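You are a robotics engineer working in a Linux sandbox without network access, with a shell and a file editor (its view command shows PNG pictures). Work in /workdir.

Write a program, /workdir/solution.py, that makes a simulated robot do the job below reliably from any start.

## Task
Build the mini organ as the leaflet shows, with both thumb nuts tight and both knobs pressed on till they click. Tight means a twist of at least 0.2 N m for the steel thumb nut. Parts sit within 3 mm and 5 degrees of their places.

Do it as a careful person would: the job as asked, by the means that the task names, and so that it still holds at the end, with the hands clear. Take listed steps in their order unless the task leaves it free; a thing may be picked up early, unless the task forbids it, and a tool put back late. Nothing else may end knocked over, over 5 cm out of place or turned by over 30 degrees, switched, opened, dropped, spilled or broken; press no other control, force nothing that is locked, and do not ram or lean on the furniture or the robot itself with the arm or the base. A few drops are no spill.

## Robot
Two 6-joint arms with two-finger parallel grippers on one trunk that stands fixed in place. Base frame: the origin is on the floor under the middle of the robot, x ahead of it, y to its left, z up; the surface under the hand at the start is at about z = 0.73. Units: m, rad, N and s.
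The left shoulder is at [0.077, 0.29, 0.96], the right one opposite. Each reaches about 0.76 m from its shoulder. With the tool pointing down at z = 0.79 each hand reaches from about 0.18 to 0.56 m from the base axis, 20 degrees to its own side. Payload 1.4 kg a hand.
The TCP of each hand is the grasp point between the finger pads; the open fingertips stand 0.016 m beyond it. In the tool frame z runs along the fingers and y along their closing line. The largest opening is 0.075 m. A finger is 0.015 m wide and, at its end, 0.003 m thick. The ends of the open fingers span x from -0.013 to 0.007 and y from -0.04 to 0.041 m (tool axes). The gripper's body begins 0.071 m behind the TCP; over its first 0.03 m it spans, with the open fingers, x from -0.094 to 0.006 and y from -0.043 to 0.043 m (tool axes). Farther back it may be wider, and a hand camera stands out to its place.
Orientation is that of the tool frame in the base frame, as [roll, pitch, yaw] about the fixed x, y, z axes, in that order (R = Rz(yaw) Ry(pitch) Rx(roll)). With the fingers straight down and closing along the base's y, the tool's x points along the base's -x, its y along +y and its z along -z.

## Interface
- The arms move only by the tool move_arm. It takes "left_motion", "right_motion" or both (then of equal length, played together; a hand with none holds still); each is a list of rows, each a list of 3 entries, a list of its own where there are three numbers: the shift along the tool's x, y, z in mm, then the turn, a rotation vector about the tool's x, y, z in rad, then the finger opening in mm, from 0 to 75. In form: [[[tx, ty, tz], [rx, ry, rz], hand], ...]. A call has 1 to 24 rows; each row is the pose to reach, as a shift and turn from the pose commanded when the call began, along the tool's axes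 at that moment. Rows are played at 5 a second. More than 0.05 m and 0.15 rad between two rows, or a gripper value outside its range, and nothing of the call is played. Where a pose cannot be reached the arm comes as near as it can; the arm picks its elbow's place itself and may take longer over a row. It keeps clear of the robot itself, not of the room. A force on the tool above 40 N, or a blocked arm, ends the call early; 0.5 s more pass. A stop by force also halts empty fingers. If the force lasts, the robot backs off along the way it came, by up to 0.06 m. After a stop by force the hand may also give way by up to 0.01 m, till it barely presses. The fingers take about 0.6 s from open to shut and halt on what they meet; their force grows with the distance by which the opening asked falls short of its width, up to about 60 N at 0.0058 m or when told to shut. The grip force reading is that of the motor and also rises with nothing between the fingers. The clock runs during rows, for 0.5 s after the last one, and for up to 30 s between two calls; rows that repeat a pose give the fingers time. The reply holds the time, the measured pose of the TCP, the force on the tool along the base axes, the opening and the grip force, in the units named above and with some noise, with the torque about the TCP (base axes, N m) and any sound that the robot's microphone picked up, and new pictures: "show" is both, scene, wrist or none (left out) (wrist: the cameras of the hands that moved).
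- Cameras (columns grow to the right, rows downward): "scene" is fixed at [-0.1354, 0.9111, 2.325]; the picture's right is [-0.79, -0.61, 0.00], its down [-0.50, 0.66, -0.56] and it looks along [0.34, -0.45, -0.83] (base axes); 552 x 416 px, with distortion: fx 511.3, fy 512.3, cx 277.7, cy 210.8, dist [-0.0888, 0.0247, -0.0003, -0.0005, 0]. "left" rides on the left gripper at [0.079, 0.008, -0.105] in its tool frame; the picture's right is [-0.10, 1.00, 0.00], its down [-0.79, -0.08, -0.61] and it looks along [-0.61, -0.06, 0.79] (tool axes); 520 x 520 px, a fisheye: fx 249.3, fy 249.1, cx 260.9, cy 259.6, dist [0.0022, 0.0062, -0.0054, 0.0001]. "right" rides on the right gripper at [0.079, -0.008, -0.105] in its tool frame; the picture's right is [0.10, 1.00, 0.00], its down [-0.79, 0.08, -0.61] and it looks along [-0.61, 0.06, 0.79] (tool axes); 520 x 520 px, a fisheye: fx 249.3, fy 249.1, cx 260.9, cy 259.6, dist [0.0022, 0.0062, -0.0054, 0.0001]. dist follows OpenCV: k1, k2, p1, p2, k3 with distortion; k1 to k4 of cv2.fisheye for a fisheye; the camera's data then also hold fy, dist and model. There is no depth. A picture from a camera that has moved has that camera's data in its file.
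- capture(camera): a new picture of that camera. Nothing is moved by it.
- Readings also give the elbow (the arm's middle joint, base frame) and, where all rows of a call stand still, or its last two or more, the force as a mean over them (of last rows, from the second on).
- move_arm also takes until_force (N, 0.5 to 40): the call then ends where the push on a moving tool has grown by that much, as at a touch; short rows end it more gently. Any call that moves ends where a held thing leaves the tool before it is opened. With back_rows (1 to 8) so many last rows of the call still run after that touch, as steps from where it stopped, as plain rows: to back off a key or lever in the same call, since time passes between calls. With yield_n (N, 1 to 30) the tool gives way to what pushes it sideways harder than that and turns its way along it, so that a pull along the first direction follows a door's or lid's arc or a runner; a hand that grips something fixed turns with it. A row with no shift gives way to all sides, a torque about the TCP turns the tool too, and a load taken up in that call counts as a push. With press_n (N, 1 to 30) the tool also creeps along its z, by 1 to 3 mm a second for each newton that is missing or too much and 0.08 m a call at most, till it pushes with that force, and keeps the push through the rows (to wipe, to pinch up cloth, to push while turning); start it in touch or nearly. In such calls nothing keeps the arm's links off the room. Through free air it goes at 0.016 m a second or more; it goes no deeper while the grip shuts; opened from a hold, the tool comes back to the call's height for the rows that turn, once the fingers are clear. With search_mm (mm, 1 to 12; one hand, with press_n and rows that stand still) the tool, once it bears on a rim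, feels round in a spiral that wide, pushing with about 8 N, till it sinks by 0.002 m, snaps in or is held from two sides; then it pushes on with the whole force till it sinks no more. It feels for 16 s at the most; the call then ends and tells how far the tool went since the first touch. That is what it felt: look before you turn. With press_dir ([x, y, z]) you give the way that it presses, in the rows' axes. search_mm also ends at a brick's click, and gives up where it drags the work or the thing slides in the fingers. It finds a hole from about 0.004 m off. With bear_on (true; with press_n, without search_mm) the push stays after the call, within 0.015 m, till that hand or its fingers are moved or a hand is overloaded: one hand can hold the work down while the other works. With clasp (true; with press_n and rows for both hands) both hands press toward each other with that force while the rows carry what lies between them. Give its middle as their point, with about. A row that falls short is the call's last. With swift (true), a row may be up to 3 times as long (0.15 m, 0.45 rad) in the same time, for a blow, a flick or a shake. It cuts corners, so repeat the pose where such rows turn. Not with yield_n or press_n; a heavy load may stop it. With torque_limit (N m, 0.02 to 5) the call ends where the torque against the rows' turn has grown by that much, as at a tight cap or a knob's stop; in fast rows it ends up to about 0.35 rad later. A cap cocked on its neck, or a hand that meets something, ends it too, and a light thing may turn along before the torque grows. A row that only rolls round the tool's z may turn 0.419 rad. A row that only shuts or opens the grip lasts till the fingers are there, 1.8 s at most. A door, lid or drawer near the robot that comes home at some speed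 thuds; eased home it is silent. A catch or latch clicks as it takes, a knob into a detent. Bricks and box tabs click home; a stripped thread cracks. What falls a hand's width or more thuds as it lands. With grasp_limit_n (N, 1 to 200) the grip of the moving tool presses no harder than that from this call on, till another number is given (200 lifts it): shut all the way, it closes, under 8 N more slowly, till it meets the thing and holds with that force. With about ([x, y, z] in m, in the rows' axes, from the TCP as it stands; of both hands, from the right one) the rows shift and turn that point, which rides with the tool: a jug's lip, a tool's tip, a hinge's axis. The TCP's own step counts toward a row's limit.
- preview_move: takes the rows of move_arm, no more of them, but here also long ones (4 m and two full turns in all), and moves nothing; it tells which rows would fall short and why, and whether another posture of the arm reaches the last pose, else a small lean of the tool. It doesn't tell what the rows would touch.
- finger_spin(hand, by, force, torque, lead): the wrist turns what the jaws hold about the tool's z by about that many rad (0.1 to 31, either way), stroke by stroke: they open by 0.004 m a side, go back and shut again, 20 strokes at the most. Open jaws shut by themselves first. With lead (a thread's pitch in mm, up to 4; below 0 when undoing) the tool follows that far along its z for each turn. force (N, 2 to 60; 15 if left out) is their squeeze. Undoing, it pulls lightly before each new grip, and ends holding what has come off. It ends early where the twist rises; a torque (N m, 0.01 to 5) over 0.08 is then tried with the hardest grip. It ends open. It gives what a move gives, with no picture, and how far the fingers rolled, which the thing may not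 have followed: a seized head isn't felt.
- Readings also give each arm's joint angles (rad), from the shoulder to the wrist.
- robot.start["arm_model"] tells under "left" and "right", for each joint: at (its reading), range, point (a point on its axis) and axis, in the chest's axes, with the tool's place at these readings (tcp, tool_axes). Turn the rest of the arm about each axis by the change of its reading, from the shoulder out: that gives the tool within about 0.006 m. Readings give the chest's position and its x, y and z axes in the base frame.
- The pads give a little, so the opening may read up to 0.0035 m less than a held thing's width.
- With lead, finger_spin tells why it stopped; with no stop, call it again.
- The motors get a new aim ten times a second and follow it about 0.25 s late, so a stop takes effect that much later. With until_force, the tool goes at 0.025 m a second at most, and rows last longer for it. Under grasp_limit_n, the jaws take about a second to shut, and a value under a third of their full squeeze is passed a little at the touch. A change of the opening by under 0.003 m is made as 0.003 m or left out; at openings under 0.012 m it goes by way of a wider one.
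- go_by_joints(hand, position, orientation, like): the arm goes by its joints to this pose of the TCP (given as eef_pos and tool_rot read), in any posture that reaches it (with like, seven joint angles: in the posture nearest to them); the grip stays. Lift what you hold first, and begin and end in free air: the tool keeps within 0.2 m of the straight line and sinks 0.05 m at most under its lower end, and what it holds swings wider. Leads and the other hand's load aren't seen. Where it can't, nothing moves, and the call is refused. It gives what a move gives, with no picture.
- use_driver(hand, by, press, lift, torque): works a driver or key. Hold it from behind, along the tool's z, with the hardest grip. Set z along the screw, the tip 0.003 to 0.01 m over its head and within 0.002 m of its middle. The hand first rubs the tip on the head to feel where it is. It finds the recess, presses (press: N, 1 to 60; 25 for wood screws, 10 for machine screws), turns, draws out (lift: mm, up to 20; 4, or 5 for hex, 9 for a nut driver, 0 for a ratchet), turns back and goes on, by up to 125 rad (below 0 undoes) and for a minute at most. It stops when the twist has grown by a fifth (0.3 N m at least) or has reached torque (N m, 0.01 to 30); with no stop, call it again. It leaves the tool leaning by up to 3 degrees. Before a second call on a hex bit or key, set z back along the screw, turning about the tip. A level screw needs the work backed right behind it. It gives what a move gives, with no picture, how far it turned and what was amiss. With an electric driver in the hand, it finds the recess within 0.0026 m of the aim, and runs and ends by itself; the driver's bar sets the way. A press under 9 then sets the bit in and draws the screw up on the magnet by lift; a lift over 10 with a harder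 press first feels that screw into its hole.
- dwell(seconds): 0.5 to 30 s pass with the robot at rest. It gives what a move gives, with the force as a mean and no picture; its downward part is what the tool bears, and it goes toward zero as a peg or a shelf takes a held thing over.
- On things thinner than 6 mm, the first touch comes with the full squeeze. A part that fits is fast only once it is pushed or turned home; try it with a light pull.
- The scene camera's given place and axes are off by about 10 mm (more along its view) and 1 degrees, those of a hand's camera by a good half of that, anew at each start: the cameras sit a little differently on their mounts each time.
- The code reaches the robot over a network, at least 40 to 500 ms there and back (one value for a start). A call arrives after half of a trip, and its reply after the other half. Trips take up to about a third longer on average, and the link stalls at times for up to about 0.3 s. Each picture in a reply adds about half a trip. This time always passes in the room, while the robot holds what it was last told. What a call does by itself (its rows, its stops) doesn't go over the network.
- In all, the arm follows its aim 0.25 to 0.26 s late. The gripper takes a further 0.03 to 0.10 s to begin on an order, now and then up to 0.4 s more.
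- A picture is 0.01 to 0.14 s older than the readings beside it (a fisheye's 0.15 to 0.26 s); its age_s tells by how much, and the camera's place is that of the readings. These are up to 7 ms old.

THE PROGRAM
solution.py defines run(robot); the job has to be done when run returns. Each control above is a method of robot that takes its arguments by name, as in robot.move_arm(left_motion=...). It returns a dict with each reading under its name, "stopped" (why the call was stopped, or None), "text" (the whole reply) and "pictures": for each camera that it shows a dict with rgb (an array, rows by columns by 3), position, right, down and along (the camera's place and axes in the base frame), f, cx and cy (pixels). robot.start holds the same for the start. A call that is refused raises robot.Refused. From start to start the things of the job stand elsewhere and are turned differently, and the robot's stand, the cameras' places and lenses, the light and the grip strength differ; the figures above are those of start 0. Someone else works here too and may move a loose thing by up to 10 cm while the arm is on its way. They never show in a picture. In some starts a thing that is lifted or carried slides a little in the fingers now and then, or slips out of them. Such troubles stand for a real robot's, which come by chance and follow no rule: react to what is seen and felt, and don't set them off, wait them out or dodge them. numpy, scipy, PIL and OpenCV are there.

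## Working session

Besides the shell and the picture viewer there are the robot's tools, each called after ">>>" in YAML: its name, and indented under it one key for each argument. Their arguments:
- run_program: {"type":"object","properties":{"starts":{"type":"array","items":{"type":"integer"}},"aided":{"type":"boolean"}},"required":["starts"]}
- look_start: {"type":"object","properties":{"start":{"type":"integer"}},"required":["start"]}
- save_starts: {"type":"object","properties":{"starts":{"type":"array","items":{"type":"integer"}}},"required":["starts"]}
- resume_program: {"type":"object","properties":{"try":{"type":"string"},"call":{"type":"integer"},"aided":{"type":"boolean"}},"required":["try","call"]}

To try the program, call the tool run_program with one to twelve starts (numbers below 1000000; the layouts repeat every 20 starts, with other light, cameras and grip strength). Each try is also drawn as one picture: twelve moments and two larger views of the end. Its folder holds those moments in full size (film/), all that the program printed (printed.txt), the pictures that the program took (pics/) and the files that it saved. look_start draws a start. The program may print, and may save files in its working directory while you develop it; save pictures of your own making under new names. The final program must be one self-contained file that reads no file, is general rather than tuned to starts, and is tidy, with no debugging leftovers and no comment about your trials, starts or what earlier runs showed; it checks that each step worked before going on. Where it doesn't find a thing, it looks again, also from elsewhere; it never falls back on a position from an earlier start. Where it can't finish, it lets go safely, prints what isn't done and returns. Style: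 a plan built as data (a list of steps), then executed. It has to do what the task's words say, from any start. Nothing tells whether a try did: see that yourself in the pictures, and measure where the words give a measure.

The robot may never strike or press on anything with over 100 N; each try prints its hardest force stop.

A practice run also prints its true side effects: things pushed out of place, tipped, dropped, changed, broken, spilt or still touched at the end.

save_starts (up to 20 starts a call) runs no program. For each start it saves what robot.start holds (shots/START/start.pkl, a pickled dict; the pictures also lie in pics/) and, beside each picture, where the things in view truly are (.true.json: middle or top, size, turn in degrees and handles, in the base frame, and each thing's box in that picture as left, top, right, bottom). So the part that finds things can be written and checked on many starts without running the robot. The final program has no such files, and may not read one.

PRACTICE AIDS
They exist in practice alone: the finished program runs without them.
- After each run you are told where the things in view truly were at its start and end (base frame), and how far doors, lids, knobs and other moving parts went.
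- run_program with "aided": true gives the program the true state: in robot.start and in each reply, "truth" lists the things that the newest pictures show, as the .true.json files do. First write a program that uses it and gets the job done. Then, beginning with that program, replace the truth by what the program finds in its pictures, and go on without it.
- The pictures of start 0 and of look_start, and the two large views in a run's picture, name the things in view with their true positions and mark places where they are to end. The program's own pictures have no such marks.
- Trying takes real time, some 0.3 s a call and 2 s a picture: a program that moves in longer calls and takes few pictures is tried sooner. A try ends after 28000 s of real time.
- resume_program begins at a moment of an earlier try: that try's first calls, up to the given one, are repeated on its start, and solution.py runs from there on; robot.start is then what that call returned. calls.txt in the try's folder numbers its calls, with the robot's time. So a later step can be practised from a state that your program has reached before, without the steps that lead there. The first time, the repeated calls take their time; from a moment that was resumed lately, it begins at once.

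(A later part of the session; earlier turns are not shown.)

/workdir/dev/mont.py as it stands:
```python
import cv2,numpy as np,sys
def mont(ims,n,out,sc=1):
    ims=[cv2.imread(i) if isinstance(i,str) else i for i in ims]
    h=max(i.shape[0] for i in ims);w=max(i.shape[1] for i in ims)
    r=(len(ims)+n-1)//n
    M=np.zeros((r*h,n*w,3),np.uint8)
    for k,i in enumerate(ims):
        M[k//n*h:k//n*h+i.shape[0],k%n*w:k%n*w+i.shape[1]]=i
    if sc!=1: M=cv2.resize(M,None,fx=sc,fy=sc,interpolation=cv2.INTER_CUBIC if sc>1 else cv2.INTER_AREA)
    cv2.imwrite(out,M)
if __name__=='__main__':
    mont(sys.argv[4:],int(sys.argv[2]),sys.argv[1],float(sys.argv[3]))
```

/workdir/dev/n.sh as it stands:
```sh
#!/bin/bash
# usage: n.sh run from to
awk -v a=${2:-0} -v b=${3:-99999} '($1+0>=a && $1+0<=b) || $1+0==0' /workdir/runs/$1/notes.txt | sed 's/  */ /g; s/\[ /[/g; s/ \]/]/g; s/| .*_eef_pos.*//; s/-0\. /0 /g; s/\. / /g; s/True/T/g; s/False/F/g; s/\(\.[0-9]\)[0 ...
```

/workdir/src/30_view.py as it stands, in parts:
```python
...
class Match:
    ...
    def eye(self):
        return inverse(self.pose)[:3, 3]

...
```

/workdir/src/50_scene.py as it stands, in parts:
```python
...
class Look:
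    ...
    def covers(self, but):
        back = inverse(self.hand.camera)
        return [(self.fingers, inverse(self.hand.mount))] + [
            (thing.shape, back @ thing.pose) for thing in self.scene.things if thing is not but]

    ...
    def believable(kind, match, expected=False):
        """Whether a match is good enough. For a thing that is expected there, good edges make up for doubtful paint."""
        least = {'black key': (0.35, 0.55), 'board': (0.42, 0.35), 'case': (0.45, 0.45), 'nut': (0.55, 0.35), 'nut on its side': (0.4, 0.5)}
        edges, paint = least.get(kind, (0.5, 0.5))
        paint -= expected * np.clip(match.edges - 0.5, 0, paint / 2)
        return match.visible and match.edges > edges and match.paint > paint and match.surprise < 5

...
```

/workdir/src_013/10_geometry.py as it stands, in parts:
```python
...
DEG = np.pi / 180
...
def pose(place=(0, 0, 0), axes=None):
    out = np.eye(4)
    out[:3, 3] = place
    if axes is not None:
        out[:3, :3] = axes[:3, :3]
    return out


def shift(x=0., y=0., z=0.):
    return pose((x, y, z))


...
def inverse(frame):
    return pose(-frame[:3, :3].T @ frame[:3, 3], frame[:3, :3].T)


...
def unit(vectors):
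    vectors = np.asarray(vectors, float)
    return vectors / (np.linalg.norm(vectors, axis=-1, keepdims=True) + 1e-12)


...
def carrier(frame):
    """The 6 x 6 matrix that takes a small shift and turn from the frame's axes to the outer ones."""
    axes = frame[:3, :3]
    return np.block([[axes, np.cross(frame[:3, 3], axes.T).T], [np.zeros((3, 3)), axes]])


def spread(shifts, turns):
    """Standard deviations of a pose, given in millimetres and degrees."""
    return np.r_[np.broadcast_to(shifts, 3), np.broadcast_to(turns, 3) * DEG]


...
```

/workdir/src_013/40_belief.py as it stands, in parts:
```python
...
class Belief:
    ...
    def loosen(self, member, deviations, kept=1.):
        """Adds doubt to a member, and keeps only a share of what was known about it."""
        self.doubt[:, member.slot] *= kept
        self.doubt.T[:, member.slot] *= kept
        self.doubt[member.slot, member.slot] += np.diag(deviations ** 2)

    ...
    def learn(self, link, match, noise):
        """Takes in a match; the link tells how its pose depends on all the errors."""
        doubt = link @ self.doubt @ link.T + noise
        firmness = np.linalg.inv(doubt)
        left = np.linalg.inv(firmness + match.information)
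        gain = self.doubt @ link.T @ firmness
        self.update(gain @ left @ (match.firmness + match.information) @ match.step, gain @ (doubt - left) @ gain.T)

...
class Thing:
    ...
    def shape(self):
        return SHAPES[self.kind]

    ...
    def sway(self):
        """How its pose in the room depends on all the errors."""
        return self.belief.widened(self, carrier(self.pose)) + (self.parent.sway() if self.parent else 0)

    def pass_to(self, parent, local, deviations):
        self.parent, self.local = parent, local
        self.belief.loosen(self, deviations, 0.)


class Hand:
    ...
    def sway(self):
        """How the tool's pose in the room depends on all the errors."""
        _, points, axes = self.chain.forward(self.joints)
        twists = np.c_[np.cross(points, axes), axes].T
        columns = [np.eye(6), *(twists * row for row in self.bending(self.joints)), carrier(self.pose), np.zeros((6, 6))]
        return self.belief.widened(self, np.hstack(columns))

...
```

```bash
cd /workdir/dev; cat > h1v.py <<'E'
def frozen(w,m,L,k): pass
def mk(init,proc,lat,rotn,along=8,slips=()):
    def f(w,m,L,k):
        t=m.thing
        if not L: t.pass_to(t.parent,t.local,init);return
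        w.belief.loosen(t,proc)
        match,link=L.match(t.shape,t.pose,t.sway(),L.NOISE,L.covers(t))
        top=shift(*t.shape.middle);s=unit((inverse(t.pose@top)@L.hand.camera)[:3,3])
        N=L.NOISE+carrier(top)@block_diag(along**2*np.outer(s,s)+lat**2*np.eye(3),(rotn*DEG)**2*np.eye(3))@carrier(top).T
        if L.believable(t.kind,match,True): w.belief.learn(link,match,N)
        elif lat==.5: print('lost',k,np.array([match.edges,match.paint,match.surprise,match.shown]))
    return f
I=spread((.5,.4,.8),.4);P=spread((0,0,.3),0)
VARIANTS=dict(frozen=frozen,a=mk(I,P,.5,3),b=mk(I,P,1.2,3),c=mk(I,P,.3,1),d=mk(I,0*P,1,1.5),e=mk(spread((.4,.4,1.5),(.3,.3,.7)),P,.7,1.2,15))
E
ALL=1 python h1.py | cut -c1-110 | head -60
```

```text
black key 48
  frozen         median [ 0.15 -0.09  0.35  0.13] mad [0.61 0.69 0.56 0.64] rms [0.64 0.56 0.76 0.98] p90 [0.9
  a              median [ 0.34 -0.12  0.16  0.46] mad [0.56 0.65 0.64 0.65] rms [0.65 0.6  0.65 1.08] p90 [0.9
  b              median [ 0.26 -0.11  0.23  0.27] mad [0.64 0.71 0.62 0.61] rms [0.66 0.57 0.69 1.06] p90 [1.0
  c              median [ 0.34 -0.14  0.03  0.48] mad [0.55 0.62 0.58 0.62] rms [0.65 0.57 0.59 1.09] p90 [1.0
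  d              median [ 0.29 -0.1   0.12  0.21] mad [0.63 0.69 0.63 0.59] rms [0.64 0.56 0.66 1.03] p90 [0.9
  e              median [ 0.19 -0.03  0.03  0.66] mad [0.59 0.62 0.56 0.91] rms [0.65 0.55 0.61 1.3 ] p90 [1.0
013.42 236 [ 0.4 -0.5 -0.  -0.1] [ 0.4 -0.7 -0.3 -0.1] [ 0.4 -0.6 -0.2 -0.1] [ 0.4 -0.8 -0.5 -0.1] 6.0
013.42 250 [-0.6 -0.8  0.2  3.3] [-0.4 -1.  -0.2  3.4] [-0.5 -0.9 -0.1  3.4] [-0.4 -0.9 -0.7  3.4] 8.0
013.42 313 [ 0.  -0.5  0.4  0.7] [ 0.1 -0.5  0.2  1. ] [ 0.1 -0.5  0.2  0.9] [ 0.2 -0.4 -0.1  1. ] 10.0
013.42 331 [-0.1 -0.2  0.5  0.7] [-0.  -0.3  0.3  0.8] [-0.  -0.2  0.4  0.7] [ 0.  -0.1  0.2  0.8] 10.0
013.42 349 [0.5 0.5 1.8 0. ] [ 0.5  0.2  1.5 -0. ] [ 0.5  0.4  1.7 -0. ] [ 0.5  0.1  1.3 -0. ] 4.0
013.43 201 [ 1.4 -0.6  0.   1.8] [ 1.4 -1.  -0.5  2. ] [ 1.4 -0.8 -0.3  1.9] [ 1.4 -0.9 -0.6  2. ] 6.0
013.43 213 [ 0.9 -0.8  0.5 -0.2] [ 1.  -1.   0.3  0.1] [ 1.  -0.9  0.4 -0. ] [ 1.  -1.   0.2  0.1] 4.0
013.43 224 [0.6 0.5 1.6 0.7] [0.7 0.2 1.2 1.3] [0.7 0.3 1.4 1.1] [0.7 0.1 1.1 1.3] 4.0
013.43 235 [-0.  -0.2  0.7 -0. ] [ 0.1 -0.5  0.3  0.6] [ 0.  -0.3  0.5  0.2] [ 0.1 -0.5  0.2  0.1] 4.0
013.43 252 [ 0.7  0.8  1.1 -0.2] [0.9 0.3 0.6 0.5] [0.8 0.6 0.8 0.3] [0.9 0.3 0.3 0.5] 5.0
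013.46 198 [ 0.9 -1.  -0.5  0.4] [ 0.8 -1.  -0.5  0.1] [ 0.9 -1.  -0.5  0.2] [ 0.8 -1.  -0.4  0.1] 4.0
013.46 208 [-0.2 -0.4 -0.1  0.2] [-0.1 -0.4 -0.2  0.5] [-0.2 -0.4 -0.2  0.3] [-0.1 -0.4 -0.3  0.6] 4.0
013.46 219 [ 0.1 -0.3 -0.  -0.1] [ 0.2 -0.3 -0.   0.2] [ 0.2 -0.3 -0.   0.1] [ 0.3 -0.1  0.   0.4] 5.0
013.46 230 [ 1.5  0.4  1.  -0. ] [ 1.5  0.3  0.9 -0. ] [ 1.5  0.4  1.  -0. ] [ 1.5  0.3  0.9 -0. ] 4.0
013.46 251 [ 0.7  1.1  1.3 -0.3] [0.8 1.  1.2 0. ] [ 0.8  1.1  1.3 -0.2] [0.8 0.9 1.2 0.1] 4.0
013.49 212 [-0.1  0.7 -0.5  3.6] [ 0.1  0.7 -0.3  4.1] [ 0.   0.7 -0.4  3.9] [ 0.1  0.5 -0.2  4.1] 4.0
013.49 224 [-1.2 -0.6 -1.1 -0.2] [-1.1 -0.6 -1.2  0.2] [-1.1 -0.6 -1.2  0.1] [-1.1 -0.5 -1.1  0.3] 5.0
013.49 237 [ 0.2  0.1  0.3 -0.2] [0.4 0.  0.2 0.4] [0.3 0.1 0.3 0.3] [0.4 0.  0.1 0.5] 4.0
013.49 249 [0.3 0.9 0.7 0.2] [0.4 0.9 0.6 0.5] [0.4 0.9 0.6 0.4] [0.4 0.9 0.5 0.5] 4.0
013.50 185 [ 1.  -0.4  0.1  0.3] [ 0.9 -0.7 -0.3  0.6] [ 0.9 -0.6 -0.2  0.5] [ 0.7 -0.6 -0.3  0.6] 10.0
013.50 202 [ 1.  -0.1  0.3  0.3] [ 1.1 -0.3  0.1  0.8] [ 1.1 -0.2  0.2  0.6] [ 1.1 -0.2  0.   0.8] 5.0
013.50 215 [0.6 0.5 0.6 0.6] [0.6 0.3 0.4 0.8] [0.6 0.4 0.5 0.7] [0.6 0.3 0.3 0.8] 4.0
013.50 227 [ 0.4 -0.3 -0.   0.4] [ 0.5 -0.5 -0.3  0.6] [ 0.4 -0.4 -0.2  0.5] [ 0.5 -0.4 -0.4  0.6] 5.0
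013.54 161 [-0.9 -0.7 -0.6  0.5] [-0.7 -1.  -0.8  1. ] [-0.8 -0.9 -0.7  1. ] [-0.7 -1.  -0.9  0.9] 13.0
013.54 193 [-0.3 -0.1 -0.  -0.3] [ 0.1 -0.2 -0.2  0.9] [-0.1 -0.2 -0.1  0.5] [ 0.1 -0.2 -0.3  0.9] 5.0
013.54 204 [0.8 0.7 1.  0.7] [0.7 0.5 0.8 0.7] [1.  0.6 0.9 1.1] [0.7 0.4 0.8 0.6] 7.0
013.54 256 [-0.3 -0.   0.1 -0.2] [-0.1 -0.1  0.   0.2] [-0.2 -0.1  0.1  0.1] [-0.1 -0.2 -0.   0.2] 4.0
013.54 276 [1.1 0.6 0.7 0.6] [1.  0.6 0.8 0.5] [1.  0.6 0.8 0.5] [1.  0.5 0.8 0.5] 6.0
013.56 160 [-0.3 -1.1 -0.5  0.8] [-0.3 -1.1 -0.6  0.9] [-0.3 -1.1 -0.6  0.8] [-0.2 -1.2 -0.7  0.9] 8.0
013.56 178 [-0.5 -0.5  0.   0.3] [-0.6 -0.7 -0.2  0. ] [-0.6 -0.6 -0.1  0.1] [-0.6 -0.8 -0.4  0. ] 5.0
013.56 191 [-0.2  0.2  0.4  0.3] [-0.3  0.2  0.4  0.1] [-0.3  0.2  0.4  0.1] [-0.2  0.3  0.3  0.1] 6.0
013.56 203 [-0.3 -0.2  0.4  1.3] [ 0.  -0.   0.3  1.7] [ 0.  -0.   0.3  1.6] [-0.   0.   0.1  1.7] 19.0
013.56 243 [-0.2 -0.2 -0.   2.4] [-0.3 -0.4 -0.2  2.1] [-0.2 -0.3 -0.1  2.5] [-0.3 -0.5 -0.3  2.1] 4.0
013.57 171 [-0.8  0.  -0.4 -0.7] [-0.7  0.1 -0.3 -0.5] [-0.7  0.1 -0.4 -0.6] [-0.6  0.2 -0.2 -0.4] 4.0
013.57 182 [-0.   0.6  0.6 -0.7] [0.3 0.3 0.3 0.4] [ 0.2  0.4  0.5 -0.1] [0.3 0.3 0.3 0.5] 4.0
013.57 192 [ 0.8  0.1  1.1 -0.4] [ 0.9 -0.1  0.7 -0.3] [ 1.  -0.   0.9 -0.2] [ 1.2 -0.1  0.6  0.5] 6.0
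013.57 238 [ 0.4  0.   0.4 -0.6] [ 0.5 -0.   0.4 -0.2] [ 0.5  0.   0.4 -0.4] [ 0.5  0.1  0.2 -0.2] 4.0
013.57 258 [-0.2  0.6  0.8 -1. ] [ 0.2  0.5  0.7 -0.2] [-0.1  0.5  0.8 -0.9] [ 0.2  0.5  0.6 -0.1] 4.0
013.58 366 [-0.9 -0.3 -1.5  1.3] [-0.8 -0.1 -1.2  1.6] [-0.8 -0.2 -1.3  1.5] [-0.7 -0.2 -0.9  1.6] 7.0
013.58 381 [ 0.5 -0.2  0.6 -0.2] [ 0.5 -0.8 -0.  -0.5] [ 0.5 -0.6  0.1 -0.4] [ 0.4 -0.9 -0.2 -0.6] 20.0
013.58 412 [0.7 0.4 1.2 0.7] [0.9 0.1 0.7 1. ] [0.9 0.2 0.8 1. ] [0.9 0.2 0.5 1. ] 22.0
013.58 445 [ 0.5 -0.7  0.1 -0.9] [ 0.5 -0.7 -0.  -0.7] [ 0.5 -0.7 -0.  -0.8] [ 0.5 -0.5 -0.2 -0.7] 6.0
013.58 468 [0.9 0.8 1.5 1.1] [0.9 0.7 1.4 1.1] [0.9 0.8 1.4 1.1] [1.  0.5 1.  1.1] 5.0
013.59 272 [ 0.1  0.6 -0.4 -0.4] [ 0.3  0.5 -0.5 -0.1] [ 0.2  0.5 -0.4 -0.2] [ 0.3  0.2 -0.3 -0. ] 4.0
013.59 283 [-0.2 -0.2  0.2 -0.2] [-0.  -0.4 -0.   0.3] [-0.1 -0.3  0.1 -0.1] [-0.  -0.3 -0.1  0.1] 4.0
013.59 295 [ 0.3 -0.5 -0.4 -0.1] [ 0.5 -0.8 -0.7  0.6] [ 0.4 -0.6 -0.6  0.3] [ 0.4 -0.7 -0.8  0.6] 4.0
013.59 307 [ 0.1  0.4  0.8 -0.4] [0.3 0.3 0.6 0. ] [ 0.2  0.4  0.7 -0.1] [0.3 0.4 0.5 0.1] 4.0
013.59 329 [-0.1  1.2  1.4 -0.7] [ 0.1  1.1  1.2 -0.2] [ 0.   1.1  1.3 -0.3] [ 0.2  1.   1.1 -0.1] 4.0
```

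```bash
cd /workdir/dev; cat > h1v.py <<'E'
def frozen(w,m,L,k): pass
def mk(init,proc,lat,rotn,along=8,wide=0):
    def f(w,m,L,k):
        t=m.thing
        if not L: t.pass_to(t.parent,t.local,init);return
        w.belief.loosen(t,proc)
        top=shift(z=12);s=unit((inverse(t.pose@top)@L.hand.camera)[:3,3])
        N=L.NOISE+carrier(top)@block_diag(along**2*np.outer(s,s)+lat**2*np.eye(3),(rotn*DEG)**2*np.eye(3))@carrier(top).T
        match,link=L.match(t.shape,t.pose,t.sway(),N if wide else L.NOISE,L.covers(t))
        if L.believable(t.kind,match,True): w.belief.learn(link,match,N)
        elif wide: print('lost',k,np.array([match.edges,match.paint,match.surprise,match.shown]))
    return f
I=spread((.4,.4,1),(.3,.3,.7));P=spread((0,0,.3),0)
VARIANTS=dict(frozen=frozen,e=mk(I,P,.7,1.2,15),w=mk(I,P,.7,2,8,1),w2=mk(I,P,.7,4,5,1),w3=mk(I,spread((.1,.1,.4),.1),0,4,5,1))
E
python h1.py; W=120 ./n.sh 013_start43 294 304;  W=120 ./n.sh 013_start50 356 366; python v.py -s 1.2 -n 4 -c 80,330,100,420 013.43:298,301 013.50:360,363
```

```text
black key 48
  frozen         median [ 0.15 -0.09  0.35  0.13] mad [0.61 0.69 0.56 0.64] rms [0.64 0.56 0.76 0.98] p90 [0.95 0.83 1.35 1.27]
  e              median [ 0.24 -0.04  0.03  0.54] mad [0.6  0.61 0.55 0.83] rms [0.66 0.56 0.62 1.21] p90 [1.05 0.91 1.15 1.83]
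  w              median [0.23 0.1  0.13 0.71] mad [0.46 0.65 0.53 0.79] rms [0.6  0.6  0.67 1.37] p90 [1.02 0.95 1.09 2.17]
  w2             median [ 0.22 -0.02  0.24  0.9 ] mad [0.42 0.61 0.59 0.88] rms [0.55 0.58 0.71 1.44] p90 [0.92 0.92 1.19 2.19]
  w3             median [ 0.19 -0.06  0.15  1.05] mad [0.47 0.72 0.57 0.86] rms [0.56 0.68 0.73 1.5 ] p90 [0.9  1.04 1.26 2.39]
 0 0 STEP find the parts
294 866 pick cover T moved [-0.1 0.4 0.1 0.2 -0.1 -0.1] miss [0.8 0.1 2.1]
296 870 shut [1.9 -0.2 -0.7 -0.1 0.1 -0.3] gap 57.2 of 58.5 57.1
299 883 carry TF [0.1 -1.9 0.3 0 -0.5 0.1] at [1.9 -1 46.5 0.1 -0.2 -0.1]
300 885 carry TF [0.1 -1.6 -6.2 1.1 -0.1 0.6] at [-0.4 0.3 19.4 1 0.4 0.5]
301 887 carry TF [0.1 -1.6 -6.2 1.1 -0.1 0.6] at [0.8 0 25.6 -0.2 -0.1 0.1]
302 889 carry TF [0.1 -1.6 -6.2 1.2 -0.1 0.6] at [-0.7 -0.5 12.4 -0.1 0.2 -0.1]
303 892 carry TF [0.1 -1.6 -6.2 1.2 0 0.6] at [-0.1 -0.7 0.8 0.1 0.1 -0.1]
 0 0 STEP find the parts
356 923 pick cover T moved [-0.1 0 -0.1 0 0 -0.] miss [0.1 -0.6 0.3]
358 926 shut [0 -0.2 -0.1 0.1 0.1 -0.] gap 57.3 of 58.5 52.9
361 937 carry TF [0.2 -0.6 -6.8 0.8 -0.2 0.2] at [-0.7 -1.1 41.5 0.6 0.1 0.2]
362 939 carry TF [0.2 -0.6 -6.8 0.8 -0.3 0.2] at [-1.4 0.3 25.7 0.1 -0.1 0.3]
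363 941 carry TF [0.2 -0.6 -6.8 0.9 -0.4 0.2] at [-0.4 0.9 26.1 -0.1 -0.2 -0.1]
364 943 carry TF [0.2 -0.6 -6.8 0.8 -0.4 0.2] at [0 -0.4 15.8 0 -0.2 -0.3]
365 945 carry TF [0.2 -0.6 -6.9 0.9 -0.3 0.2] at [0.4 0 0.4 0.1 -0.2 -0.3]
013.43 299 [('cove', 'hand', '0.90 0.97 1.00 1.50 0.91 0.52')]
013.43 301 [('cove', 'hand', '0.91 0.97 1.00 1.50 0.94 0.07')]
013.50 361 [('cove', 'hand', '0.91 0.97 1.00 1.50 0.95 2.20')]
013.50 363 [('cove', 'hand', '0.92 0.97 1.00 1.50 0.94 0.10')]
```

View /workdir/dev/v/a.png

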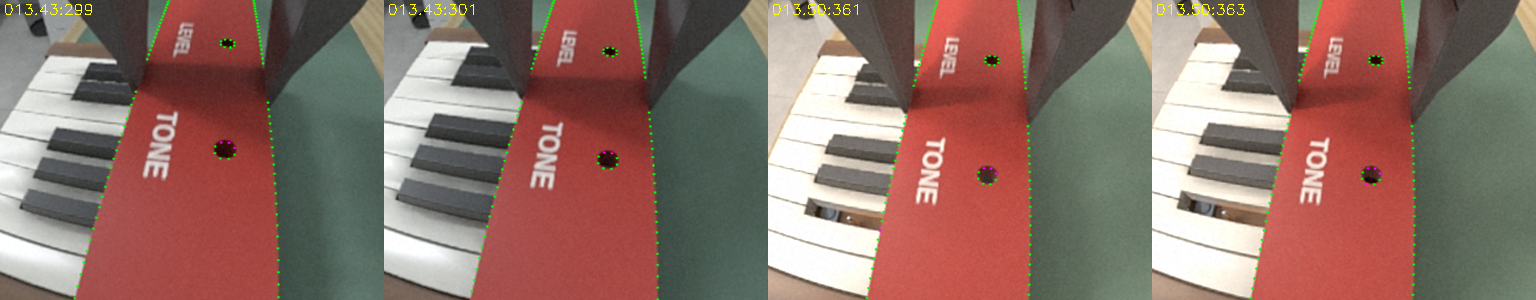

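```bash
cd /workdir; ls; wc -l src/*; cat src/00_head.py src/10_geometry.py src/20_things.py
```

```text
dev
pics
runs
shots
solution.py
src
src_012
src_013
start0
    15 src/00_head.py
   208 src/10_geometry.py
   149 src/20_things.py
   286 src/30_view.py
   215 src/40_belief.py
   351 src/50_scene.py
   204 src/60_motion.py
   281 src/70_grasps.py
    99 src/80_worker.py
   138 src/85_handling.py
   260 src/88_building.py
    46 src/90_plan.py
  2252 total
"""Builds the mini organ with two arms, guided by the cameras on the hands.

All lengths are millimetres and all angles radians. The frame of the case, which every fitted part
shares, has x away from the player, y to the left and z up.
"""
import itertools
from collections import Counter, namedtuple
from functools import lru_cache

import cv2
import numpy as np
from scipy.linalg import block_diag
from scipy.spatial import ConvexHull
from scipy.spatial.transform import Rotation

# ---------------------------------------------------------------- poses (4 x 4 matrices, millimetres)

DEG = np.pi / 180
UP = np.array([0., 0., 1.])


def rot(vector):
    return cv2.Rodrigues(np.array(vector, float))[0]


def rotvec(matrix):
    return Rotation.from_matrix(matrix[:3, :3]).as_rotvec()


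def pose(place=(0, 0, 0), axes=None):
    out = np.eye(4)
    out[:3, 3] = place
    if axes is not None:
        out[:3, :3] = axes[:3, :3]
    return out


def shift(x=0., y=0., z=0.):
    return pose((x, y, z))


def turn(x=0., y=0., z=0.):
    return pose(axes=rot((x, y, z)))


def inverse(frame):
    return pose(-frame[:3, :3].T @ frame[:3, 3], frame[:3, :3].T)


def apply(frame, points):
    return np.asarray(points, float) @ frame[:3, :3].T + frame[:3, 3]


def nudged(frame, step):
    """The frame after a shift and turn (six numbers) along its own axes."""
    return frame @ pose(step[:3], rot(step[3:]))


def offset(frame, other):
    """The shift and turn, along the frame's own axes, that lead to the other frame."""
    between = inverse(frame) @ other
    return np.r_[between[:3, 3], rotvec(between)]


def blend(frame, other, share):
    return nudged(frame, offset(frame, other) * share)


def unit(vectors):
    vectors = np.asarray(vectors, float)
    return vectors / (np.linalg.norm(vectors, axis=-1, keepdims=True) + 1e-12)


def length(vector):
    return float(np.linalg.norm(vector))


def wrapped(angle):
    return (angle + np.pi) % (2 * np.pi) - np.pi


def steps_between(start, end, longest):
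    return np.linspace(start, end, 2 + int(abs(end - start) / longest))[1:]


def heading(frame):
    return float(np.arctan2(frame[1, 0], frame[0, 0]))


def lean(frame):
    return float(np.arccos(np.clip(frame[2, 2], -1, 1)))


def flat(x, y, z, yaw):
    return shift(x, y, z) @ turn(z=yaw)


def pointing(yaw, pitch):
    """The tool's axes with its fingers down, leaning forward by the pitch, and its camera looking along the yaw."""
    return turn(z=yaw) @ turn(y=np.pi - pitch)


def carrier(frame):
    """The 6 x 6 matrix that takes a small shift and turn from the frame's axes to the outer ones."""
    axes = frame[:3, :3]
    return np.block([[axes, np.cross(frame[:3, 3], axes.T).T], [np.zeros((3, 3)), axes]])


def spread(shifts, turns):
    """Standard deviations of a pose, given in millimetres and degrees."""
    return np.r_[np.broadcast_to(shifts, 3), np.broadcast_to(turns, 3) * DEG]


# ---------------------------------------------------------------- shapes

class Solid:
    """A convex piece of a thing: its planes, and its edges with the normals on both sides."""

    def __init__(self, corners, paint, traced=True):
        self.corners = np.array(corners, float)
        self.paint, self.traced = paint, traced
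        hull = ConvexHull(self.corners)
        self.planes = np.unique(np.round(hull.equations, 5), axis=0)
        self.edges = []
        for i, others in enumerate(hull.neighbors):
            for j in others[others > i]:
                first, second = hull.equations[i, :3], hull.equations[j, :3]
                if first @ second < 0.9999:
                    ends = sorted(set(hull.simplices[i]) & set(hull.simplices[j]))
                    self.edges.append((*self.corners[ends], first, second))

    def moved(self, frame):
        return Solid(apply(frame, self.corners), self.paint, self.traced)

    def distance(self, points):
        """How far the points lie outside, at least; below zero inside."""
        return (self.planes[:, :3] @ points.T + self.planes[:, 3:]).max(0)

    def entry(self, eye, points, swell):
        """The share of the way from the eye to each point at which the swollen solid is met."""
        at_eye = self.planes[:, :3] @ eye + self.planes[:, 3] - swell
        rate = self.planes[:, :3] @ (points - eye).T + 1e-12
        share = -at_eye[:, None] / rate
        enter = np.where(rate < 0, share, 0).max(0)
        leave = np.where(rate > 0, share, np.inf).min(0)
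        return np.where(enter < leave, enter, np.inf)

    def edge_samples(self, spacing):
        """Rows of a point on an edge, the edge's direction and the two normals."""
        start, end, first, second = np.array(self.edges).transpose(1, 0, 2)
        counts = np.round(np.linalg.norm(end - start, axis=1) / spacing).clip(1).astype(int)
        edge = np.repeat(np.arange(len(counts)), counts)
        share = np.concatenate([(np.arange(count) + 0.5) / count for count in counts])[:, None]
        return np.c_[start[edge] + share * (end - start)[edge], unit(end - start)[edge], first[edge], second[edge]]


def box(xs, ys, zs, paint, traced=True):
    return Solid(list(itertools.product(xs, ys, zs)), paint, traced)


def post(x, y, rings, paint, sides=20, traced=True):
    """An upright round solid, given by rings of (height, radius)."""
    angles = np.arange(sides) * 2 * np.pi / sides
    wider = 1 + (np.pi / sides) ** 2 / 3
    return Solid([(x + wider * r * np.cos(a), y + wider * r * np.sin(a), z)
                  for z, r in rings for a in angles], paint, traced)


def hole(x, y, z, radius):
    """The mouth of a hole in a top face or, at height zero, in the underside."""
    outward = 1 if z else -1
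    return post(x, y, [(z - 0.4 * outward, radius), (z + 0.01 * outward, radius)], 'hole', 8)


class Shape:
    """A thing made of convex solids, with sample points along its edges."""

    def __init__(self, solids, spacing=3.):
        self.solids = solids
        self.corners = np.vstack([solid.corners for solid in solids])
        self.low, self.high = self.corners.min(0), self.corners.max(0)
        self.middle, self.radius = (self.low + self.high) / 2, length(self.high - self.low) / 2
        self.bounds = box(*zip(self.low, self.high), None)
        self.paints = np.array([solid.paint for solid in solids] + ['air'], object)
        samples = [self.creases(solid, solid.edge_samples(spacing)) for solid in solids]
        self.owner = np.repeat(np.arange(len(solids)), [len(rows) for rows in samples])
        self.points, self.along, self.first, self.second = np.split(np.vstack(samples), 4, axis=1)
        self.traced = np.array([solid.traced for solid in solids])[self.owner]
        self.sharp = (self.first * self.second).sum(1) < 0.75

    def creases(self, solid, rows):
        """The rows without those where another solid of the same paint carries a face on beyond the edge."""
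        for other in self.solids:
            if other is not solid and other.paint == solid.paint:
                for side in (0.2, -0.2):
                    rows = rows[other.distance(rows[:, :3] + side * unit(rows[:, 6:9] - rows[:, 9:])) > 0]
        return rows

    def distance(self, points):
        return np.min([solid.distance(points) for solid in self.solids], axis=0)

    def entries(self, eye, points, swell=0.):
        return np.array([solid.entry(eye, points, swell) for solid in self.solids])

    def hides(self, eye, points, swell):
        hidden = self.bounds.entry(eye, points, swell) < 1
        if hidden.any():
            hidden[hidden] = self.entries(eye, points[hidden], swell).min(0) < 1
        return hidden

    def paints_seen(self, eye, points):
        """The paint that each line of sight meets first, or 'air'."""
        entries = self.entries(eye, points)
        return self.paints[np.where(np.isfinite(entries.min(0)), entries.argmin(0), -1)]

    def edges_seen(self, eye):
        """The numbers of the samples that show from the eye."""
        sight = eye - self.points
        one, two = (sight * self.first).sum(1) > 0, (sight * self.second).sum(1) > 0
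        index = np.flatnonzero(self.traced & ((one != two) | (one & two & self.sharp)))
        return index[~self.hides(eye, self.points[index], -0.1)]


# ---------------------------------------------------------------- the things of the job

MAT_TOP, MAT_THICKNESS = 738., 8.
CHEST_FRONT, CHEST_SIDE, CHEST_BOTTOM, CHEST_TOP = 160., 430., 800., 860.
FINGER_TIP = 16.
KEY_PITCH = 23.5
WHITE_PLACES = [82.25 - KEY_PITCH * number for number in range(8)]
BLACK_PLACES = [70.5, 47., 0., -23.5, -47.]
STUD_X, STUD_Y = 61.2, 106.
SHAFT_X, SHAFT_Y = 72., 35.

# How far the tail of each white key is cut back on the left and on the right.
TAIL_CUTS = {'C/F key': (0, 5.7), 'D/G/A key': (5.7, 5.7), 'E/B key': (5.7, 0), 'high C key': (0, 0)}


def case_shape():
    across = (-94.5, 94.5)
    solids = [box((-92, 92), across, (4.5, 12), 'orange'), box((37, 51), across, (12, 20), 'felt'),
              box((-92, -86), across, (12, 24), 'red'), box((86, 92), across, (12, 42.6), None),
              box((-70, 70), (-90, 90), (0, 4.5), None, False)]
    for side in (1, -1):
        cheek = (side * 94.5, side * 117.7)
        solids += [box((31, 92), cheek, (4.5, 42.8), 'brown'), box((-91.8, 31), cheek, (4.5, 34.5), 'brown'),
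                   post(STUD_X, side * STUD_Y, [(42.8, 2.8), (62, 2.8)], None, 8),
                   post(SHAFT_X, side * 66, [(12, 5), (15, 5)], None, 8)]
        solids += [box((x - 1.5, x + 1.5), (side * 70.4, side * 94.5), (12, 15), None) for x in (-38.3, -19.7)]
    return Shape(solids, 4.)


def pin_rows():
    return [box((x - 1.7, x + 1.7), ys, (12, top), None) for x, ys, top in ((44, (-84, 84), 41), (-10, (-49, 72), 30), (-66, (-84, 84), 30))]


def white_key_shape(left, right):
    return Shape([box((-70, -25.2), (-11.15, 11.15), (0, 16), 'white'),
                  box((-25.2, 70), (right - 11.15, 11.15 - left), (0, 16), 'white'), hole(58.1, 0, 16, 2.05)])


def black_key_shape():
    cap = [(x, y, z) for x, z in ((-46.5, 16), (20.5, 16), (-41.1, 26.8), (20.5, 26.8)) for y in (5.1, -5.1)]
    return Shape([box((-46.5, 46.5), (-5.1, 5.1), (0, 16), 'black'), Solid(cap, 'black'), hole(34.7, 0, 16, 2)], 2.)


def board_shape():
    solids = [box((-11, 11), (-75, 75), (0, 1.3), 'green'), box((-6.8, 6.8), (-11.9, 11.9), (1.3, 14), 'black')]
    for y in (SHAFT_Y, -SHAFT_Y):
        solids += [box((-8, 8), (y - 8, y + 8), (1.3, 23), None), post(0, y, [(23, 2.9), (49.5, 2.9)], None, 8)]
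    return Shape(solids)


def cover_shape():
    holes = [hole(x, side * y, 12, radius) for x, y, radius in ((0, STUD_Y, 3.3), (11, SHAFT_Y, 4.1)) for side in (1, -1)]
    return Shape([box((-29.2, 29.3), (-117.8, 117.8), (0, 12), 'red')] + holes, 4.)


def nut_shape():
    """Only its top is traced, since its flanks mirror whatever lies around."""
    return Shape([post(0, 0, [(0, 6), (3, 6)], None, 8, False), post(0, 0, [(3, 12), (13.95, 12)], None, 16, False),
                  post(0, 0, [(13.95, 12.1), (14, 12.1)], 'grey', 32), hole(0, 0, 14, 3.05)])


def finger_solids(gap, tip):
    """Both fingers in the tool's frame, from levels of z, the range of x and the range of y beyond the gap."""
    levels = ((tip, 6.5, -5.6, -0.1, 2.65), (-12.5, 6, -28.4, 0.7, 7.4), (-53, 6.1, -66.4, 3.45, 23.8), (-62.3, 6.1, -66.4, 3.45, 23.8))
    return [Solid([(x, sign * (gap / 2 + y), level[0]) for level in pair for x in level[1:3] for y in level[3:]], 'finger')
            for sign in (1, -1) for pair in zip(levels, levels[1:])]


@lru_cache(maxsize=None)
def finger_shape(gap, side):
    """What a hand's camera sees of that hand: the fingers and the rack that drives one of them."""
    return Shape(finger_solids(gap, 13) + [box((-30, 6.1), (side * (gap / 2 - 33.5), side * (gap / 2 + 24)), (-74, -63), None, False),
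                                           box((-70, -22), (-46, 46), (-103, -63), None, False)], 2.)


@lru_cache(maxsize=None)
def gripper_shape(gap):
    """All of a hand that could run into something: fingers, body and camera."""
    return Shape(finger_solids(gap, FINGER_TIP) + [box((-95, 7), (-50, 50), (-150, -63), None),
                                                   box((58, 100), (-28, 28), (-128, -88), None)], 4.)


SHAPES = {
    'case': case_shape(),
    'board': board_shape(),
    'strip': Shape([box((-6.9, 6.9), (-92.5, 92.5), (0, 6), 'blue')]),
    **{kind: white_key_shape(*cuts) for kind, cuts in TAIL_CUTS.items()},
    'black key': black_key_shape(),
    'cover': cover_shape(),
    'nut': nut_shape(),
    'knob': Shape([post(0, 0, [(0, 10.75), (15.8, 10.75)], 'white', 32), post(0, 0, [(15.4, 7.7), (15.81, 7.7)], 'grey')]),
}
WHITE_KEYS = tuple(TAIL_CUTS)
KEYS = (*WHITE_KEYS, 'black key')
ROUND = ('nut', 'knob')


def toppled_frame(part, down):
    """The pose of a part that lies on the side that faces one way, in a level frame under it."""
    corners, weight = SHAPES[part].corners, np.array([0, 0, 8.])
    planes = ConvexHull(corners).equations
    side = planes[np.argmin(planes[:, :3] @ down / (planes[:, :3] @ weight + planes[:, 3])), :3] if part in KEYS else down
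    axes = turn(*unit(np.cross(UP, side)) * np.arccos(-side[2]))
    axes = turn(z=-heading(axes)) @ axes
    return shift(*-apply(axes, weight)[:2], -apply(axes, corners)[:, 2].min()) @ axes


def toppled_solids(part):
    """A part as it shows on its side: the underside is in sight, and the faces of round parts lie in shade."""
    if part == 'nut':
        crest = [(r * np.sin(angle), r * np.cos(angle)) for r in (12.2, 6.1) for angle in np.linspace(-1.1, 1.1, 7)]
        return [post(0, 0, [(0, 6), (3, 6)], None, 8, False), post(0, 0, [(3, 12), (14, 12)], None, 16, False), hole(0, 0, 0, 3), hole(0, 0, 14, 3),
                Solid([(x, y, z) for x, y in crest[:7] for z in (2.9, 14.1)], 'ribbed'), Solid([(x, y, z) for x, y in crest[7:] for z in (-0.1, 3)], 'ribbed')]
    if part == 'knob':
        return [post(0, 0, [(0.05, 10.75), (15.75, 10.75)], 'white', 32), post(0, 0, [(0, 10.6), (15.8, 10.6)], None, 16, False), hole(0, 0, 0, 3)]
    return SHAPES[part].solids + [hole(x, 0, 0, 2) for x in ((58.1, -51.9) if part in WHITE_KEYS else (34.7, -19.3))]


# A part that lies on its side is a kind of thing of its own.
Toppled = namedtuple('Toppled', 'part frame')
TOPPLED = {f'{part} on its {name}': Toppled(part, toppled_frame(part, np.array([0, way, 0])))
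           for parts, name, way in ((KEYS, 'left side', 1), (KEYS, 'right side', -1), (ROUND, 'side', -1)) for part in parts}
SHAPES.update({kind: Shape([solid.moved(frame) for solid in toppled_solids(part)], 1.5 if part in ROUND else 3.)
               for kind, (part, frame) in TOPPLED.items()})
PART_OF = {kind: TOPPLED[kind].part if kind in TOPPLED else kind for kind in SHAPES}
OBSTACLES = {**SHAPES, 'case': Shape(SHAPES['case'].solids + pin_rows(), 4.)}

PARTS = Counter({'board': 1, 'strip': 1, 'C/F key': 2, 'D/G/A key': 3, 'E/B key': 2, 'high C key': 1, 'black key': 5,
                 'cover': 1, 'nut': 2, 'knob': 2})

# How things are first noticed: the kinds that look alike, a paint, the heights at which it shows, the x and y
# ranges that it fills, how far outside of these the ground should show, and how much of it.
Patch = namedtuple('Patch', 'kinds paint heights xs ys margin ground')
PATCHES = [
    Patch(('case',), 'orange', (12,), (-84, 35), (-92, 92), 35, 0),
    Patch(('cover',), 'red', (2, 12), (-28, 28), (-116, 116), 8, 0.4),
    Patch(WHITE_KEYS, 'pale', (5, 16), (-68, 68), (-4, 4), 13, 0.55),
    Patch(('strip',), 'blue', (6,), (-5, 5), (-90, 90), 9, 0.5),
    Patch(('board',), 'green', (1,), (-9, 9), (-73, 73), 7, 0.4),
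    Patch(('black key',), 'black', (22,), (-44, 44), (-3, 3), 10, 0.5),
    Patch(('black key',), 'black', (8,), (-44, 44), (-9, 9), 10, 0.5),
    Patch(ROUND, 'pale', (12,), (-6, 6), (-6, 6), 12, 0.65),
]


def look_alikes(part):
    return next(patch.kinds for patch in PATCHES if part in patch.kinds)
```

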